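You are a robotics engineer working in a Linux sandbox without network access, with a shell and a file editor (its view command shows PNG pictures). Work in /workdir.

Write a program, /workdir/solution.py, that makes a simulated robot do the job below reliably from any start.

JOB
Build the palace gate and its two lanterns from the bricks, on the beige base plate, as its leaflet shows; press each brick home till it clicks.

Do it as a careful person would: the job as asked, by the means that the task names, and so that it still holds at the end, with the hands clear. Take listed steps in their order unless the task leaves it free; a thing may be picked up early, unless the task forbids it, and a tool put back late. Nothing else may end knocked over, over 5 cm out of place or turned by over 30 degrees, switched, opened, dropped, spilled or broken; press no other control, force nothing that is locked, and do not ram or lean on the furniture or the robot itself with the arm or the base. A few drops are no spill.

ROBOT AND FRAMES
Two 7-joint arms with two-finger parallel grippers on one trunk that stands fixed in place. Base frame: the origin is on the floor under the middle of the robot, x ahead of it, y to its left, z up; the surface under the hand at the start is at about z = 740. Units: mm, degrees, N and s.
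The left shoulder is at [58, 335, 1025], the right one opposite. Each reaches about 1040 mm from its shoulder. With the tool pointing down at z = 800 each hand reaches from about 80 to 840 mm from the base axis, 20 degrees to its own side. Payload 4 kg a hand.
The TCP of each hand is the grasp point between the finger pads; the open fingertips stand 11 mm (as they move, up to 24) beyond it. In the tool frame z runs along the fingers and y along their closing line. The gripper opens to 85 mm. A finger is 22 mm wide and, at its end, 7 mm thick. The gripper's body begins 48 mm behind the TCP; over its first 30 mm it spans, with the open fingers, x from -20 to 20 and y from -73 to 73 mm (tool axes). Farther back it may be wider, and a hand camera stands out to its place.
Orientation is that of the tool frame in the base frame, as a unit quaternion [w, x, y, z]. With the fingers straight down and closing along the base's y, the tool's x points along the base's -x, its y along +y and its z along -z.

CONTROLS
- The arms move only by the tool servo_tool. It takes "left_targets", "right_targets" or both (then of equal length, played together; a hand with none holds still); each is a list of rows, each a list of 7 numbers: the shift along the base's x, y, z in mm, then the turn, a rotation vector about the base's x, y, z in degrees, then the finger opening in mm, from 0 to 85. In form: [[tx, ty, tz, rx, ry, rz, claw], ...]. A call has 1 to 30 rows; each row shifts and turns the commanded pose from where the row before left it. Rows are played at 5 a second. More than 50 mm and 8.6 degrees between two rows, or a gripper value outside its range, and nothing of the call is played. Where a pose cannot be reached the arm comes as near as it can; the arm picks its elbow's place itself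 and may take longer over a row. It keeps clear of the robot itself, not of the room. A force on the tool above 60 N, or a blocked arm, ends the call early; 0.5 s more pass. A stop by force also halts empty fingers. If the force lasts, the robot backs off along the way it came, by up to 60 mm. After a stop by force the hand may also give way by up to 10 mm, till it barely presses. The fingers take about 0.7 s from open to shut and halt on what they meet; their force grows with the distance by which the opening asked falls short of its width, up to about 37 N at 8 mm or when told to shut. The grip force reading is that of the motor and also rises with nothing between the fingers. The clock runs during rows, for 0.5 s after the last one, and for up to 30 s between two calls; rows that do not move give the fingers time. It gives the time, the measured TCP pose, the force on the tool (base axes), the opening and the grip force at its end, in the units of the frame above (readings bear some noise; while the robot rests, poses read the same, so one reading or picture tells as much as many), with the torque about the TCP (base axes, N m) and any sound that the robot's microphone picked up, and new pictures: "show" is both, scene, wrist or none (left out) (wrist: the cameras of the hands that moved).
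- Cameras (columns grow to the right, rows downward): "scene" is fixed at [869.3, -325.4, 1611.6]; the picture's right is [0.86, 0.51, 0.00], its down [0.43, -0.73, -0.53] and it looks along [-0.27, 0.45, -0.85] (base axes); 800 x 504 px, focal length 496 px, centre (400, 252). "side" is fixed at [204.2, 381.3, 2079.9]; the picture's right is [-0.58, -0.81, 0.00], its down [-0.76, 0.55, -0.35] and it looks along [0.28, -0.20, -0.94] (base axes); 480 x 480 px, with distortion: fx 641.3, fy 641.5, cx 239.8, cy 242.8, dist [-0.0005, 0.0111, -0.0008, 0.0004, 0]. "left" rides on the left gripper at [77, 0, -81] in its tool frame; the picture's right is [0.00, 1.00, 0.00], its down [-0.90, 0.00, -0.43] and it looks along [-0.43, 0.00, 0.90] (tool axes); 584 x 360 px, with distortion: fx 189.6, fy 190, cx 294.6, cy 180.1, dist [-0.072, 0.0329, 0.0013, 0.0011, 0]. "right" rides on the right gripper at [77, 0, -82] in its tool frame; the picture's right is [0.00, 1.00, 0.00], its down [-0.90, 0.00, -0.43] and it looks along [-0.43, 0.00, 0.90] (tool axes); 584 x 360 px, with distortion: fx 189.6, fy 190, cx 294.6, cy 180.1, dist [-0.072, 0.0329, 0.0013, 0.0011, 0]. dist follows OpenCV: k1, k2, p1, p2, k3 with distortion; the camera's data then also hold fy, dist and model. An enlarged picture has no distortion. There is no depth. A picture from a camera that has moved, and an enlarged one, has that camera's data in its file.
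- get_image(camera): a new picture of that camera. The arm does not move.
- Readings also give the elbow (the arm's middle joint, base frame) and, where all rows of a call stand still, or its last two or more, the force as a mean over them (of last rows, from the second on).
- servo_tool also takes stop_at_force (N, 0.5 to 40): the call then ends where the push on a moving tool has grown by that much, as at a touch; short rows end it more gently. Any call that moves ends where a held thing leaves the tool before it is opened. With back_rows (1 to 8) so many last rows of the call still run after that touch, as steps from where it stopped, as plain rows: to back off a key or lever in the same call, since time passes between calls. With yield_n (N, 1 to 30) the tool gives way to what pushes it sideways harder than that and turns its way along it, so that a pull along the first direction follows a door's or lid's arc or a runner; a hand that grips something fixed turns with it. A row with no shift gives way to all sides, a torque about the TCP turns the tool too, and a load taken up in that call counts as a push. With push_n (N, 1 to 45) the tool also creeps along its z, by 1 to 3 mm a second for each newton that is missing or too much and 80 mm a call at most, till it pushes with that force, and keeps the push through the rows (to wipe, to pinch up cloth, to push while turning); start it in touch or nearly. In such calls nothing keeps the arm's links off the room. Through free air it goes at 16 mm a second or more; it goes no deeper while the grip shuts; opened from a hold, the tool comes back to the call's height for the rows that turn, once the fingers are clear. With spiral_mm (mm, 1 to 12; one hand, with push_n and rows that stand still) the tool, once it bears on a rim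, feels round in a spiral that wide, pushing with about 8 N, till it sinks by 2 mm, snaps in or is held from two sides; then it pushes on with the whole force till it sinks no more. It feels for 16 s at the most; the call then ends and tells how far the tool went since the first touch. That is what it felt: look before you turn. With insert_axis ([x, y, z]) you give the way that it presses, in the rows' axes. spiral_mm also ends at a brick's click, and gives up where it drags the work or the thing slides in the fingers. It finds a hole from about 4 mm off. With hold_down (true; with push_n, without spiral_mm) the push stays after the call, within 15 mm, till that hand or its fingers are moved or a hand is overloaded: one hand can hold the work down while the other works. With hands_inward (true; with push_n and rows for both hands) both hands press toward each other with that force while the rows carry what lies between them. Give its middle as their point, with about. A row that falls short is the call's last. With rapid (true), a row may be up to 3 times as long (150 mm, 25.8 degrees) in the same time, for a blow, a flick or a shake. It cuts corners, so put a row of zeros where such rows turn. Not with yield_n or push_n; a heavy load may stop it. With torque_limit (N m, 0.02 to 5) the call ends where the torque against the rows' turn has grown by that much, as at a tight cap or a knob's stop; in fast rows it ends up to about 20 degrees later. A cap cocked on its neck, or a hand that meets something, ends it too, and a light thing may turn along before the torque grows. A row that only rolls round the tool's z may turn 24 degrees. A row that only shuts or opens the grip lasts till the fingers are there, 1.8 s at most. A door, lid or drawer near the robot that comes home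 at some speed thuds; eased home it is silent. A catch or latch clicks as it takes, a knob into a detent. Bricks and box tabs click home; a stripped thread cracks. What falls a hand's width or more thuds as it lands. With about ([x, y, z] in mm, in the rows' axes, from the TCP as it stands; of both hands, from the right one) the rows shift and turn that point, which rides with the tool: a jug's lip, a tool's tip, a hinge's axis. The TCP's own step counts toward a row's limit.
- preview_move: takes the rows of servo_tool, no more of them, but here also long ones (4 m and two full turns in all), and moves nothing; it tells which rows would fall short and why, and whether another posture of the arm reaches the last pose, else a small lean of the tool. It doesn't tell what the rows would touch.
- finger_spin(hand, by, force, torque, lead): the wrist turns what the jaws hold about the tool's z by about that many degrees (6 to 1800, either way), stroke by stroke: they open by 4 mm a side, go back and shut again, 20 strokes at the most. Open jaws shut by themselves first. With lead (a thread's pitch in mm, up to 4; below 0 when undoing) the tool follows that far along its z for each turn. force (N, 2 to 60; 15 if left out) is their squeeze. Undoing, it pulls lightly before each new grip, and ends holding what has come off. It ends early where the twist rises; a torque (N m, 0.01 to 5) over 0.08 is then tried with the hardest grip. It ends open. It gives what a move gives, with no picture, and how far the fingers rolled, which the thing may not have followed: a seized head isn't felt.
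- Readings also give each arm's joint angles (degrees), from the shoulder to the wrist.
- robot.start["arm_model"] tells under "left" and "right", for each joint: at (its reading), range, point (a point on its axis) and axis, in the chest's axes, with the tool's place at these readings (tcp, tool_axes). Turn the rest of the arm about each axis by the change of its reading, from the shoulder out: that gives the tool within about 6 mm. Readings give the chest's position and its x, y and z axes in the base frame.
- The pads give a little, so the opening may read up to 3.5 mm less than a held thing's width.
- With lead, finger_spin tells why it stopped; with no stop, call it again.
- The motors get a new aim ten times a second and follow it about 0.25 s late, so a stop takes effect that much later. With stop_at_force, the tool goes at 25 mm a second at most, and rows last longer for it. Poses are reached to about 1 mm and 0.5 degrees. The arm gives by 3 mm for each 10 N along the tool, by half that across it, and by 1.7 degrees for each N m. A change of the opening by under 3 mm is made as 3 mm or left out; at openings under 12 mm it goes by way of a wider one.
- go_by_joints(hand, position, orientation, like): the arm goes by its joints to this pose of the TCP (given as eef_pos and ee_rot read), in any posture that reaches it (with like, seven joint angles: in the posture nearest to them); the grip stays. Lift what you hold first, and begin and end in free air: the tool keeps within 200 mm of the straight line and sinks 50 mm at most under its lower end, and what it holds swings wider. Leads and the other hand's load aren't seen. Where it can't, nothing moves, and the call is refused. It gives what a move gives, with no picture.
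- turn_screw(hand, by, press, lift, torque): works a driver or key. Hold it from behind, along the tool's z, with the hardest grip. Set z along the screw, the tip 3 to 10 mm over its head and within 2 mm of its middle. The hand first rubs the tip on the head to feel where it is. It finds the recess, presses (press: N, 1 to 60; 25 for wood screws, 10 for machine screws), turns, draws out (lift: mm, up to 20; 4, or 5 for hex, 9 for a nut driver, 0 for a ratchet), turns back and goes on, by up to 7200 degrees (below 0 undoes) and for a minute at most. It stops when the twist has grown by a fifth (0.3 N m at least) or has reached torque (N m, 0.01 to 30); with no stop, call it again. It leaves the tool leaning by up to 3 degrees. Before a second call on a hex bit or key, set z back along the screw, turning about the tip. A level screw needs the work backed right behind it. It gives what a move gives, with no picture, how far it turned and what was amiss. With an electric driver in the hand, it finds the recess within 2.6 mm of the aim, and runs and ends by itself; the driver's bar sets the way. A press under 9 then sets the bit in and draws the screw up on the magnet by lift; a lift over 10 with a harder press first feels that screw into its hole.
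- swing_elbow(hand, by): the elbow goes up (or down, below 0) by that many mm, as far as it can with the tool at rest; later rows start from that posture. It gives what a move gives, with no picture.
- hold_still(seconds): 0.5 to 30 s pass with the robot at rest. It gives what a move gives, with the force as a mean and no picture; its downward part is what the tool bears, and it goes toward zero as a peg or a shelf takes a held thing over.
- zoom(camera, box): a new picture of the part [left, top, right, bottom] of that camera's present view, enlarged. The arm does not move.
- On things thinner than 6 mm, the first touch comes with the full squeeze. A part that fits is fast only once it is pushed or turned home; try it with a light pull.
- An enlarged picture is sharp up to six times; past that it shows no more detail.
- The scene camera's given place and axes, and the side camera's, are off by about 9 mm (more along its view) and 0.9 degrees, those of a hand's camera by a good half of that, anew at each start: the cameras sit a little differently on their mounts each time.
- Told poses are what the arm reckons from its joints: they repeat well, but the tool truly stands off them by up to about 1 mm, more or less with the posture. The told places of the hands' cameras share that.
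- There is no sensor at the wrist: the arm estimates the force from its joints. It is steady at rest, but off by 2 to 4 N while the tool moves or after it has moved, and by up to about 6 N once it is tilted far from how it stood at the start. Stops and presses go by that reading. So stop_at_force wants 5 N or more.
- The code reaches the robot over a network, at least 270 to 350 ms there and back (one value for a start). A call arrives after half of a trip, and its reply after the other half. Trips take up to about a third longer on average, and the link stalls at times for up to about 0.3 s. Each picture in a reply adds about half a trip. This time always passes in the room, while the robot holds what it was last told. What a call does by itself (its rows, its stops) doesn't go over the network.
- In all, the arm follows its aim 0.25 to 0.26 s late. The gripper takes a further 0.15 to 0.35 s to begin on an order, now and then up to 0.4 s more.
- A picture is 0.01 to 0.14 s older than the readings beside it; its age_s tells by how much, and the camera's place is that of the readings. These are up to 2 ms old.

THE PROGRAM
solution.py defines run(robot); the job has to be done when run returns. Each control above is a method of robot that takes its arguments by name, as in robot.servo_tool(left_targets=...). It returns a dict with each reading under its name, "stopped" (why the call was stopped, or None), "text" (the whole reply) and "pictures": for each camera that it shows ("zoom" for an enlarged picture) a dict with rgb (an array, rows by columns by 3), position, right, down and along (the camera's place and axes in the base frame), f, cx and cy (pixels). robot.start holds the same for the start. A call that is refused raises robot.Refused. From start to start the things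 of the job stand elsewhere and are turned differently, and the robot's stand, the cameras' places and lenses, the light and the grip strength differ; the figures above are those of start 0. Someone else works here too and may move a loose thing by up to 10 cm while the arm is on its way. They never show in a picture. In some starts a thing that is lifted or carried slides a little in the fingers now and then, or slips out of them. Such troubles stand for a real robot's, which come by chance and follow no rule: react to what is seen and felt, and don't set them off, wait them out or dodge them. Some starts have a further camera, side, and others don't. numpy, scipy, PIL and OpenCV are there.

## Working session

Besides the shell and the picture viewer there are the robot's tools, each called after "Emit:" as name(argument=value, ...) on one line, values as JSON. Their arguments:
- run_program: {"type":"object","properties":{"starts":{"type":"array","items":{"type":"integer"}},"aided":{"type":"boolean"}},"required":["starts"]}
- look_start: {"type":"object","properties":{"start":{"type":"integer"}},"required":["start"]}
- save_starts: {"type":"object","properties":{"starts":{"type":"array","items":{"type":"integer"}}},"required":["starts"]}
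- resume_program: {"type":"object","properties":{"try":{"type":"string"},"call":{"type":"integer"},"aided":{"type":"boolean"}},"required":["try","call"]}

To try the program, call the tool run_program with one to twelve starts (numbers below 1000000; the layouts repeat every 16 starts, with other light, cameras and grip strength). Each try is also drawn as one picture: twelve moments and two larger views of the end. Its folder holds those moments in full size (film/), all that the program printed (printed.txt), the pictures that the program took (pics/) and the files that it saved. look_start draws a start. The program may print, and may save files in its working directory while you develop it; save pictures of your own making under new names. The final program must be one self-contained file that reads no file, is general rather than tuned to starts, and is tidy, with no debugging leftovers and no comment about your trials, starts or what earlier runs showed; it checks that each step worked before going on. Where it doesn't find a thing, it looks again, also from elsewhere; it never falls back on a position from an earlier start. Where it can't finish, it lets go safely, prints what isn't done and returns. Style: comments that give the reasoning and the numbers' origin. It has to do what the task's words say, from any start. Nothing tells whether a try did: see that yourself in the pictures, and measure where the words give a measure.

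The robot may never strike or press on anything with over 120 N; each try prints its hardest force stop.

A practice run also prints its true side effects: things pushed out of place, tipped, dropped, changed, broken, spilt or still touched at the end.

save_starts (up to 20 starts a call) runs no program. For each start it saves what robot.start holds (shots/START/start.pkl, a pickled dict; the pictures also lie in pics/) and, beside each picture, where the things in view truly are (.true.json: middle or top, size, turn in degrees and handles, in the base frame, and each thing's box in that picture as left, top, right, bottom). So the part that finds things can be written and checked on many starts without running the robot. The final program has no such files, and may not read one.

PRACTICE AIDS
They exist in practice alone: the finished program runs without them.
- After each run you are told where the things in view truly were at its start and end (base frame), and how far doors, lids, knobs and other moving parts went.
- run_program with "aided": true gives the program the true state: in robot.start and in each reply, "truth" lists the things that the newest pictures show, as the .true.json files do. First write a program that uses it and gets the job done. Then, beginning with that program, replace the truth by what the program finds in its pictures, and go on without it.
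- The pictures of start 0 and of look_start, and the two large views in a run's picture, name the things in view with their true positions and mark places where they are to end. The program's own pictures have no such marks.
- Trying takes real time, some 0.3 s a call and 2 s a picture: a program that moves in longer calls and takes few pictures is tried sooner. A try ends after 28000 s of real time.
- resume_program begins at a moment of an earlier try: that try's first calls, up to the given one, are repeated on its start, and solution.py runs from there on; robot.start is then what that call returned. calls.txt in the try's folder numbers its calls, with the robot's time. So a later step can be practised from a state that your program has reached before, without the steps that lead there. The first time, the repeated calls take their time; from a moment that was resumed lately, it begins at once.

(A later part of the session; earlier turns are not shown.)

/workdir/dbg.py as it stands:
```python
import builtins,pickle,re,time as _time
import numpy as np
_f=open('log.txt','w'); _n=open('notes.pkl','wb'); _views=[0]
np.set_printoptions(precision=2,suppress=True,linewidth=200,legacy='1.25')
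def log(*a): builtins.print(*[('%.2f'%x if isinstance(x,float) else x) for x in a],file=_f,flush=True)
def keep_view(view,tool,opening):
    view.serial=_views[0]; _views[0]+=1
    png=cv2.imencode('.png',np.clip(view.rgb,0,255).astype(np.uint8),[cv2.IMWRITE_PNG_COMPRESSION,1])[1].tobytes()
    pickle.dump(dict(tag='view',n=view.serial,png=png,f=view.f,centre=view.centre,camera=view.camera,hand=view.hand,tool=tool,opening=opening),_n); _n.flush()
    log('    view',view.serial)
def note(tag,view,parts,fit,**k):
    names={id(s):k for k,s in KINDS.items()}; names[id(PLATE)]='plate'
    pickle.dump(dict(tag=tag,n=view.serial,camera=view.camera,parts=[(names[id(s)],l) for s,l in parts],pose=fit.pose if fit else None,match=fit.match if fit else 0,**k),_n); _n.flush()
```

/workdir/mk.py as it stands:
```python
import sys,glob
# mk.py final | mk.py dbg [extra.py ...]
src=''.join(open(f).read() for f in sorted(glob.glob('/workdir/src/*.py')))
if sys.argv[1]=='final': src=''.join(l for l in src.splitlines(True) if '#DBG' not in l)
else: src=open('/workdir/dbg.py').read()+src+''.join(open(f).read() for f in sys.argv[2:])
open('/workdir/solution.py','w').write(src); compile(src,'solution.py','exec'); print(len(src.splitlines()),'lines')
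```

```bash
cd /workdir && (nohup ./py fuzz.py 100 140 > /tmp/f1.txt 2>&1 &) ; (nohup ./py fuzz.py 200 240 > /tmp/f2.txt 2>&1 &); python3 mk.py final && awk 'length>120' solution.py; python3 unused.py; sed -n 1,272p solution.py
```

```text
2229 lines
undefined set()
no docstring: ['_body_edges', '_underside_edges']
"""Builds the palace gate and its two lanterns on the beige base plate.

The hands' cameras survey the table and measure their own mounts on the plate. Then, in
the leaflet's order, each brick is

  1. measured from close above and taken (by way of a free spot on the table if it has
     fallen over, or lies where no grip could also press it home),
  2. measured in the fingers, from the same place as its seat, so that the camera's errors cancel,
  3. felt onto the studs with a light, circling touch and pushed down till it clicks,
  4. let go, looked at, and pressed again with the fingertips if it has not clicked or stands high.

All measuring is done by fitting the edges of the parts' known shapes to enlarged pictures.
A step that fails raises a Setback; the job then looks how things lie and plans anew.
"""
import copy
from collections import Counter
from itertools import product

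import cv2
import numpy as np
from scipy.optimize import least_squares
from scipy.spatial.transform import Rotation

cv2.setNumThreads(1)

X, Y, Z = np.eye(3)
TABLE = 740.0       # the table's height, from the task's description


# ------------------------------------------------------------------ frames
# A pose is a 4 x 4 matrix; lengths are in mm and angles in degrees.

def turn(axis, degrees=1.0):
    """Rotation matrix about an axis (or of a rotation vector in degrees)."""
    return cv2.Rodrigues(np.radians(np.asarray(axis, float) * degrees))[0]


def rotvec(rot):
    return Rotation.from_matrix(rot).as_rotvec(degrees=True)


def pose(point=(0, 0, 0), rot=np.eye(3)):
    m = np.eye(4)
    m[:3, :3], m[:3, 3] = rot, point
    return m


def inv(m):
    return pose(-m[:3, :3].T @ m[:3, 3], m[:3, :3].T)


def carry(m, points):
    return np.asarray(points, float) @ m[:3, :3].T + m[:3, 3]


def shifted(m, by):
    return pose(m[:3, 3] + by, m[:3, :3])


def flat(x, y, z, yaw):
    return pose((x, y, z), turn(Z, yaw))


def yaw_of(m):
    return np.degrees(np.arctan2(m[1, 0], m[0, 0]))


def norm(v):
    return np.linalg.norm(v, axis=-1)


def unit(v):
    return v / np.maximum(norm(v), 1e-9)[..., None]


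def angle_between(a, b):
    return np.degrees(np.arccos(np.clip(unit(a) @ unit(b), -1, 1)))


def righting(up):
    """The least turn that takes a direction to the vertical."""
    axis = np.cross(up, Z)
    return turn(unit(axis) if norm(axis) > 1e-6 else Y, angle_between(up, Z))


def wrap(angle, period=360.0):
    return (angle + period / 2) % period - period / 2


# ------------------------------------------------------------------ the parts
# The bricks are of the large, toddler's kind: twice the small brick's measures.
PITCH, COURSE, THIN = 16.0, 19.2, 6.4
STUD_HEIGHT, STUD_RADIUS, STUD_BORE = 4.13, 4.63, 2.85     # of the rims, measured in enlarged pictures
WALL_THICKNESS, TUBE_RADIUS, TUBE_BORE = 3.2, 6.6, 4.5    # of the undersides, likewise
LIP = 6.4       # height of a sloped brick's low end
PLAY = 0.13     # a brick's face stands this far inside its grid line
BEVEL = 0.11    # and a rounded edge shows this far inside both its faces


class Solid:
    """A convex body: an outline in the plane across `axis`, drawn out along it."""

    def __init__(self, outline, axis, low, high):
        outline = np.asarray(outline, float)
        self.count = len(outline)
        self.corners = np.vstack([np.insert(outline, axis, h, axis=1) for h in (low, high)])
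        along = np.eye(3)[axis]
        ring = self.corners[:self.count]
        normals = unit(np.cross(np.roll(ring, -1, 0) - ring, along))
        normals *= np.sign(np.sum(normals * (ring - ring.mean(0)), 1))[:, None]
        self.normals = np.vstack([normals, -along, along])
        self.offsets = (self.corners @ self.normals.T).max(0)

    def distance(self, points):
        """Lower bound of the points' distance from the body; below 0 inside it."""
        return (points @ self.normals.T - self.offsets).max(-1)

    def hides(self, points, eye, shrink=0.3):
        """Which of the points the body hides from the eye."""
        room = self.offsets - shrink - points @ self.normals.T
        rate = (eye - points) @ self.normals.T
        at = room / np.where(np.abs(rate) < 1e-9, 1e-9, rate)
        enter = np.where(rate < 0, at, 0).max(1)
        leave = np.where(rate >= 0, at, 1).min(1)
        return enter < leave


def box(x0, x1, y0, y1, z0, z1):
    return Solid([(x0, y0), (x1, y0), (x1, y1), (x0, y1)], 2, z0, z1)


def circle(count):
    a = (np.arange(count) + 0.5) * 2 * np.pi / count
    return np.stack([np.cos(a), np.sin(a), 0 * a], 1)


def grid(length, width):
    return (np.mgrid[:length, :width, :1].reshape(3, -1).T - (length / 2 - 0.5, width / 2 - 0.5, 0)) * PITCH


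class Shape:
    """A part's body and points along the edges that a camera can see on it.

    The origin is the middle of its underside, x runs along it and z along the
    studs; a sloped brick has its studs at -x.
    """

    def __init__(self, length, width, height, form="box", black=False):
        self.form, self.height = form, height
        self.half = a, b = length * PITCH / 2 - PLAY, width * PITCH / 2 - PLAY
        if form == "slope":
            side = [(-a, 0), (a, 0), (a, LIP), (PITCH - a, height), (-a, height)]
            self.body = Solid(side, 1, -b, b)
        elif form == "round":
            self.body = Solid(circle(32)[:, :2] * a / np.cos(np.pi / 32), 2, 0, height)
        else:
            self.body = box(-a, a, -b, b, 0, height)
        self.symmetry = 360 if form == "slope" else 90 if length == width else 180
        self.studs = grid(length, width)[:2 if form == "slope" else None] + Z * height
        self.tubes = grid(length - 1, width - 1)[:0 if form == "round" else None]
        self.hull = np.vstack([self.body.corners] + [
            s + circle(4) * STUD_RADIUS + Z * STUD_HEIGHT for s in self.studs])
        self.middle, self.radius = Z * height / 2, np.hypot(a, b)
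        rows = self._body_edges() + self._stud_edges() + self._underside_edges()
        self.points, self.tangents, self.face_a, self.face_b, roles = map(np.array, zip(*rows))
        self.on_stud, self.outline_only, self.under = roles == "stud", roles == "outline", roles == "under"
        self.light_rim = self.on_stud & (not black)     # glare can turn black's light and shade round
        self.bounds = box(-a, a, -b, b, 0, height + STUD_HEIGHT)
        # Which of its own directions points up in each way that it can lie, upright first.
        if form == "slope":
            from_stud_to_lip = (a + PITCH - STUD_RADIUS, 0, LIP - height - STUD_HEIGHT)
            self.rests = [Z, X, Y, -Y, unit(np.cross(Y, from_stud_to_lip))]
        else:
            self.rests = [Z, *(turn(Z, angle) @ X for angle in range(0, 360, 15 if form == "round" else 90)), -Z]

    def lying(self, rot, point, level=TABLE):
        """Its pose on a level, turned so and with its middle over a point."""
        return pose((*(point[:2] - (rot @ self.middle)[:2]), level - (self.hull @ rot[2]).min()), rot)

    def rest_near(self, up):
        return max(self.rests, key=lambda rest: rest @ up)

    def settled(self, place):
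        """The pose in which it comes to lie on the table from one near a rest."""
        rot = place[:3, :3]
        return self.lying(righting(rot @ self.rest_near(rot[2])) @ rot, carry(place, self.middle))

    # Each of these gives rows of (point, tangent, the normals of the two faces that meet there, role).

    def _body_edges(self):
        body, n, rows = self.body, self.body.count, []
        lines = []
        for i in range(n):
            j = (i + 1) % n
            lines += [(i, j, i, n, "body"), (i + n, j + n, i, n + 1, "body"),
                      (j, j + n, i, j, "outline" if self.form == "round" else "body")]
        for i, j, fa, fb, role in lines:
            if role == "body" and angle_between(body.normals[fa], body.normals[fb]) < 30:
                continue    # so blunt a crease leaves no line in a picture
            p, q = body.corners[[i, j]] - BEVEL * (role == "body") * (body.normals[fa] + body.normals[fb])
            count = max(1, round(norm(q - p) / 2.5))
            rows += [(p + (q - p) * (k + 0.5) / count, unit(q - p), body.normals[fa], body.normals[fb], role)
                     for k in range(count)]
        return rows

    def _stud_edges(self):
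        # A stud's rim is lighter than its hole and its side; the tangents' sense records which way.
        rows = []
        for stud in self.studs + Z * STUD_HEIGHT:
            rows += [(stud + r * STUD_RADIUS, np.cross(Z, r), Z, r, "stud") for r in circle(10)]
            rows += [(stud + r * STUD_BORE, np.cross(r, Z), Z, 0 * Z, "stud") for r in circle(10)]
        return rows

    def _underside_edges(self):
        a, b = np.array(self.half) - WALL_THICKNESS
        rings = [(tube, radius, 12) for tube in self.tubes for radius in (TUBE_RADIUS, TUBE_BORE)]
        lines = []
        if self.form == "round":
            rings.append((0 * Z, a, 32))
        else:
            for side in (-1, 1):
                lines += [(np.array((x, side * b, 0)), X) for x in np.linspace(1 - a, a - 1, int(a * 0.8))]
                lines += [(np.array((side * a, y, 0)), Y) for y in np.linspace(1 - b, b - 1, int(b * 0.8))]
        lines += [(centre + r * radius, np.cross(Z, r)) for centre, radius, count in rings for r in circle(count)]
        return [(point, tangent, -Z, -Z, "under") for point, tangent in lines]

    def seen_from(self, eye):
        """Which edge points face an eye (in the part's frame) and lie behind none of its studs."""
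        ray = eye - self.points
        a, b = np.sum(self.face_a * ray, 1) > 0, np.sum(self.face_b * ray, 1) > 0
        seen = np.where(self.outline_only, a != b, a | b)
        # Seen edge on, a face's pattern shrinks to a line, which any edge would seem to bear out.
        grazing = np.abs(ray[:, 2]) < 0.25 * norm(ray)
        seen &= ~(grazing & (self.under | self.on_stud & ~b))
        if eye[2] > self.height + STUD_HEIGHT:
            low = np.flatnonzero(seen & ~self.on_stud)
            rise = (self.height + STUD_HEIGHT - self.points[low, 2]) / ray[low, 2]
            over = self.points[low, :2] + ray[low, :2] * rise[:, None]
            seen[low] = norm(over[:, None] - self.studs[:, :2]).min(1) > STUD_RADIUS + 0.3
        else:
            seen[self.on_stud] &= ~self.body.hides(self.points[self.on_stud], eye)
        return seen


SQUARE, ROUND = Shape(2, 2, COURSE), Shape(2, 2, COURSE, "round")
PLATE = Shape(10, 8, THIN)
KINDS = {
    "grey 2x3": Shape(3, 2, COURSE), "teal 2x4": Shape(4, 2, COURSE), "teal 2x6": Shape(6, 2, COURSE),
    "red 2x2": SQUARE, "orange 2x2": SQUARE, "yellow 2x2": SQUARE,
    "yellow round": ROUND, "white round": ROUND,
    "black slope": Shape(3, 2, COURSE, "slope", black=True), "black cap": Shape(2, 2, THIN, black=True),
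}
HUES = {"red": 1, "orange": 22, "yellow": 39, "teal": 176}     # degrees, as the cameras show the bricks
TABLE_TINT = np.array([0.945, 1, 0.985])    # the table's red, green and blue under a camera without a cast


# ------------------------------------------------------------------ the model on the leaflet
# (kind, u, v, course, yaw) in the leaflet's order, on the plate's frame: u along its ten
# studs, v along its eight, from its middle. The gate stands in the second and third row
# from the back, the lanterns in the front corners.
MODEL = [(kind, pose((u, v, THIN + course * COURSE), turn(Z, yaw))) for kind, u, v, course, yaw in [
    ("grey 2x3", -40, 32, 0, 0), ("grey 2x3", 40, 32, 0, 0),                                        # step 2
    ("red 2x2", -32, 32, 1, 0), ("red 2x2", 32, 32, 1, 0),                                          # step 3
    ("teal 2x6", 0, 32, 2, 0),                                                                      # step 4
    ("yellow 2x2", 0, 32, 3, 0), ("black slope", -40, 32, 3, 180), ("black slope", 40, 32, 3, 0),   # step 5
    ("red 2x2", -16, 32, 4, 0), ("red 2x2", 16, 32, 4, 0),                                          # step 6
    ("teal 2x4", 0, 32, 5, 0),                                                                      # step 7
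    ("black slope", -24, 32, 6, 180), ("black slope", 24, 32, 6, 0), ("yellow round", 0, 32, 7, 0),  # step 8
    ("white round", -64, -48, 0, 0), ("white round", 64, -48, 0, 0),                                # step 9
    ("orange 2x2", -64, -48, 1, 0), ("orange 2x2", 64, -48, 1, 0),                                  # step 10
    ("black cap", -64, -48, 2, 0), ("black cap", 64, -48, 2, 0),
]]
```

```bash
cd /workdir && sed -n 262,363p src/c_find.py
```

```text
    return patches


def find_bare_plate(view):
    """The plate's free pose in a picture from a camera that may sit 25 mm off its told place."""
    best = None
    for x, y, yaw in beige_patches([view])[:2]:
        for depth in (0, -7, 7, -14, 14, -21, 21):
            guess = flat(x, y, TABLE, yaw)
            guess = shifted(guess, depth * unit(guess[:3, 3] - view.eye))
            fit = locate(view, alone(PLATE), spun(guess, (-4, -2, 0, 2, 4)), 12, 1, FREE[[0, 1, 2, 5]])
            if fit and (best is None or fit.evidence > best.evidence):
                best = fit
            if best and best.match > 0.75:
                break
    if best is None or best.match < 0.4:
        return None
    best = best_row(view, alone(PLATE), refine(view, alone(PLATE), best.pose, FREE, 1.0), FREE)
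    best = refine(view, alone(PLATE), best.pose, FREE, 0.7)
    return best if best.match > 0.6 else None


def fit_assembly(view, parts, guesses, radius):
    """The fit of the plate and the bricks on it; the camera may be a little off in height and tilt."""
    guess = (scan(view, parts, guesses, radius, 1, True) + guesses)[0]
    fit = best_row(view, parts, refine(view, parts, guess, FREE[[0, 1, 2, 5]], 2.0, (30, 30, 1, 30)))
    return refine(view, parts, fit.pose, FREE, 0.8, (30, 30, 1, 0.2, 0.2, 30))


def find_assembly(view, parts, last):
    """The same fit, near the plate's last pose or else wherever the picture is beige."""
    fit = fit_assembly(view, parts, spun(last, (-2, 0, 2)), 7)
    for x, y, yaw in beige_patches([view])[:1] if fit.match < 0.5 else ():
        fits = [fit_assembly(view, parts, spun(flat(x, y, TABLE, yaw + quarter), range(-6, 7, 2)), 24)
                for quarter in (0, 90, 180, 270)]
        fit = strongest([fit] + [other for other in fits if other.match > 0.5 and other.share > 0.4])
    return fit


def mount_error(fits):
    """How a hand's camera sits off its told pose, the plate's pose and the most (mm) by which a view disagrees.

    A wrong mount shifts the plate differently in views from different sides; the right one makes them agree.
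    """
    def misfit(p):
        error, plate = pose(p[:3], turn(p[3:6])), flat(p[6], p[7], TABLE, p[8])
        rows = [p[:3] / 6, p[3:6] / 0.6]    # the mounts' stated scatter
        for fit in fits:
            seen = fit.view.camera @ error @ inv(fit.view.camera) @ fit.pose
            tilt = np.degrees(seen[:2, 2])
            rows += [(seen[:3, 3] - plate[:3, 3]) / 0.4, tilt / 0.15, [wrap(yaw_of(seen) - p[8], 180) / 0.1]]
        return np.concatenate(rows)

    first = fits[0].pose
    p = least_squares(misfit, [0, 0, 0, 0, 0, 0, *first[:2, 3], yaw_of(first)]).x
    worst = 0.4 * norm(misfit(p)[6:].reshape(-1, 6)[:, :3]).max()
    return pose(p[:3], turn(p[3:6])), flat(p[6], p[7], TABLE, p[8]), worst


def step_map(views, axis, before, beyond):
    """How much lighter (log) the map is some cells beyond each cell than some before it, along x or y."""
    total, count = np.zeros((2, *MAP.shape[:2]), np.float32)
    for view in views:
        rgb, shown = from_above(view, TABLE)
        light = np.log(rgb.mean(2) + 10)
        both = np.roll(shown, -beyond, axis) & np.roll(shown, before, axis)
        total += both * np.clip(np.roll(light, -beyond, axis) - np.roll(light, before, axis), -0.25, 0.25)
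        count += both
    return total / np.maximum(count, 1)


def best_line(image, length, angles, allowed):
    """The stretch (mean value, middle, yaw) along which a map is highest."""
    best, half = (-np.inf, None, None), int(length / CELL / 2)
    for angle in angles:
        kernel = np.zeros((2 * half + 1,) * 2, np.float32)
        cells = np.round(half + np.arange(-half, half + 1)[:, None] * turn(Z, angle)[:2, 0]).astype(int)
        np.add.at(kernel, tuple(cells.T), 1 / len(cells))
        score = np.where(allowed, cv2.filter2D(image, -1, kernel, borderType=cv2.BORDER_CONSTANT), -np.inf)
        at = np.unravel_index(score.argmax(), score.shape)
        best = max(best, (score[at], MAP[at], angle), key=lambda item: item[0])
    return best


# The leaflet is an A3 tent card whose pages lean by 20 degrees; x points from its front foot to its back.
LEAFLET_WIDTH = 420.0
LEAFLET = Solid([(0, 0), (204, 0), (102, 280)], 1, -LEAFLET_WIDTH / 2, LEAFLET_WIDTH / 2)


def find_leaflet(views, plate):
    """The leaflet's pose: its foot is the long line with white paper beyond and darker table before it."""
    steps = np.minimum(step_map(views, 0, 2, 1), step_map(views, 0, 8, 1))
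    score, middle, yaw = best_line(steps, LEAFLET_WIDTH, np.arange(50, 130.1, 1.0), MAP[..., 0] > plate[0])
    return flat(*middle, TABLE, yaw - 90) if score > 0.1 else None


def find_wall(views, side, beyond):
    """The pose (y into the wall) of a wall along the table's left (+1) or right (-1) end, if there is one."""
    steps = np.abs(step_map(views, 1, 2, 2))
    allowed = (np.abs(MAP[..., 0] - 600) < CELL) & (MAP[..., 1] * side > beyond)
    score, middle, yaw = best_line(steps, 300, np.arange(-8, 8.1, 1.0), allowed)
    return flat(*middle, TABLE, yaw + 90 - 90 * side) if score > 0.1 else None
```

```bash
cd /workdir; ps aux | grep -E 'fuzz|python' | grep -v grep | head; tail -n 5 /tmp/f1.txt /tmp/f2.txt; grep -c . /tmp/f1.txt /tmp/f2.txt; grep -nE 'SETBACK|Traceback' /tmp/f1.txt /tmp/f2.txt | head; wc -l solution.py; md5sum solution.py
```

```text
==> /tmp/f1.txt <==

==> /tmp/f2.txt <==
/tmp/f1.txt:0
/tmp/f2.txt:0
2229 solution.py
4b0a21e0593fe990c562ac49e9884da1  solution.py
```

```bash
cd /workdir; cat fuzz.py; sleep 420; cat /tmp/f1.txt /tmp/f2.txt | tail -30; ps aux | grep fuzz | grep -v grep | wc -l
```

```text
from fake import *
if sys.argv[1]=='stats':
    for s in range(16):
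        w=W[s]; pts=carry(w['plate'],PLATE.body.corners)
        B=[Brick(k,p) for k,p,q in w['bricks']]; M=np.array([b.middle for b in B])
        hull=lambda b:carry(b.pose,b.shape.hull)
        gaps=[min(o.distance(hull(b)).min() for o in B if o is not b) for b in B]
        print(s,'plate',w['plate'][:2,3].round(),'leaf',w['leaflet'][:2,3].round(),'%.0f'%yaw_of(w['leaflet']),'gap %.0f'%LEAFLET.distance(carry(inv(w['leaflet']),pts)).min(),'wall',None if w['wall'] is None else w['wall'][1,3].round(),'x',M[:,0].min().round(),M[:,0].max().round(),'y',M[:,1].min().round(),M[:,1].max().round(),'bgap %.0f'%min(gaps),'pgap %.0f'%min(PLATE.body.distance(carry(inv(w['plate']),hull(b))).min() for b in B),'lgap %.0f'%min(LEAFLET.distance(carry(inv(w['leaflet']),hull(b))).min() for b in B),'wgap',None if w['wall'] is None else round(min(WALL.distance(carry(inv(w['wall']),hull(b))).min() for b in B)))
else:
  import fake
  for s in range(int(sys.argv[1]),int(sys.argv[2])):
    rng=np.random.default_rng(s); U=rng.uniform
    while True:
        plate=flat(U(515,705),U(-90,155),TABLE,U(0,360)); leaf=flat(U(750,890),U(-60,240),TABLE,U(-18,18)); wall=flat(600,rng.choice([495,545]),TABLE,0)
        if LEAFLET.distance(carry(inv(leaf),carry(plate,PLATE.body.corners))).min()>50 and WALL.distance(carry(inv(wall),carry(leaf,LEAFLET.corners))).min()>30: break
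    B=[]; x0=min(leaf[0,3]-440,450)
    for kind,_ in MODEL:
        while True:
            b=Brick(kind,flat(U(x0,x0+420),U(-380,520),TABLE,U(0,360))); pts=brick_balls(b.shape,b.pose)[:,:3]
            if (min(norm(b.middle[:2]-(60,y)) for y in (330,-330))<800 and all(o.distance(pts).min()>14 for o in B) and PLATE.body.distance(carry(inv(plate),pts)).min()>17
                and LEAFLET.distance(carry(inv(leaf),pts)).min()>20 and carry(inv(leaf),b.middle)[0]<(60 if abs(carry(inv(leaf),b.middle)[1])>210 else 0) and WALL.distance(carry(inv(wall),pts)).min()>24): break
        B.append(b)
    fake.W={0:dict(plate=plate,leaflet=leaf,wall=wall,bricks=[(b.kind,b.pose,1) for b in B])}
    t=time.time(); out=[]
    try:
        r,j=mkjob(0); c=j.scene; fails=0
        while c.built<20:
            try: p=j.planner.plan()
            except Setback as e:
                fails+=1; j.planner.failures+=1
                if fails>4: raise
                continue
            r.width=p.grip.width; n=c.built
            out.append((p.hand.name[0].upper() if p.final else '['+p.hand.name[0]+']'))
            j.take(p); (j.seat if p.final else j.put_down)(p)
            if c.built>n: j.planner.failures=0
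            if len(out)>60: raise Setback('long')
        j.clear_hands(); res='ok'
    except Setback as e: res='SETBACK %d %s %s'%(c.built,e,e.point is not None and e.point.round())
    print(s,'plate',plate[:2,3].round(),'%.0f'%yaw_of(plate),'leaf',leaf[:2,3].round(),'%.0f'%yaw_of(leaf),'wall',wall[1,3],len(out),'fails',fails,res,flush=True)
100 plate [688.  79.] 68 leaf [887.  25.] 5 wall 545.0 23 fails 0 ok
101 plate [694.  -2.] -77 leaf [833.  28.] 15 wall 545.0 26 fails 0 ok
102 plate [545.  54.] -63 leaf [792. 145.] -1 wall 495.0 21 fails 0 ok
103 plate [574. -35.] 66 leaf [870. 197.] -14 wall 495.0 21 fails 0 ok
104 plate [593.  68.] -63 leaf [759. 101.] 9 wall 545.0 20 fails 0 ok
105 plate [636. 153.] 35 leaf [821.  59.] -11 wall 545.0 24 fails 0 ok
106 plate [551. -11.] 20 leaf [839. -39.] 17 wall 495.0 20 fails 0 ok
107 plate [638.  27.] -179 leaf [853.  87.] -15 wall 495.0 21 fails 0 ok
108 plate [538. 155.] 67 leaf [798.   7.] 7 wall 545.0 20 fails 0 ok
109 plate [618. 116.] -90 leaf [796. 120.] -11 wall 545.0 22 fails 0 ok
110 plate [648. -66.] 160 leaf [823.  19.] -16 wall 495.0 23 fails 0 ok
200 plate [586. -75.] 133 leaf [800.  12.] -16 wall 545.0 21 fails 0 ok
201 plate [618. 128.] -15 leaf [821. 108.] -12 wall 495.0 23 fails 0 ok
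202 plate [581.  19.] -66 leaf [846.  30.] -2 wall 495.0 20 fails 0 ok
203 plate [598.  85.] -42 leaf [776. -24.] 9 wall 545.0 21 fails 0 ok
204 plate [617. 109.] -137 leaf [781. -57.] -11 wall 495.0 21 fails 0 ok
205 plate [533.   4.] -12 leaf [876. 122.] -2 wall 495.0 22 fails 0 ok
206 plate [678.  64.] -47 leaf [860. 226.] 14 wall 545.0 27 fails 0 ok
207 plate [567.  31.] -42 leaf [831. 183.] -1 wall 545.0 20 fails 0 ok
208 plate [696.  77.] 75 leaf [827. 218.] 10 wall 545.0 24 fails 0 ok
209 plate [569.  53.] -113 leaf [752. -18.] 9 wall 545.0 20 fails 0 ok
2
```

```bash
cd /workdir; pkill -f fuzz.py; cat /tmp/f1.txt /tmp/f2.txt | grep -vc ' ok$'; python3 mk.py final; md5sum solution.py; cp solution.py solution_final_a.py; cp -r src src_026
```

```text
0
2229 lines
4b0a21e0593fe990c562ac49e9884da1  solution.py
```

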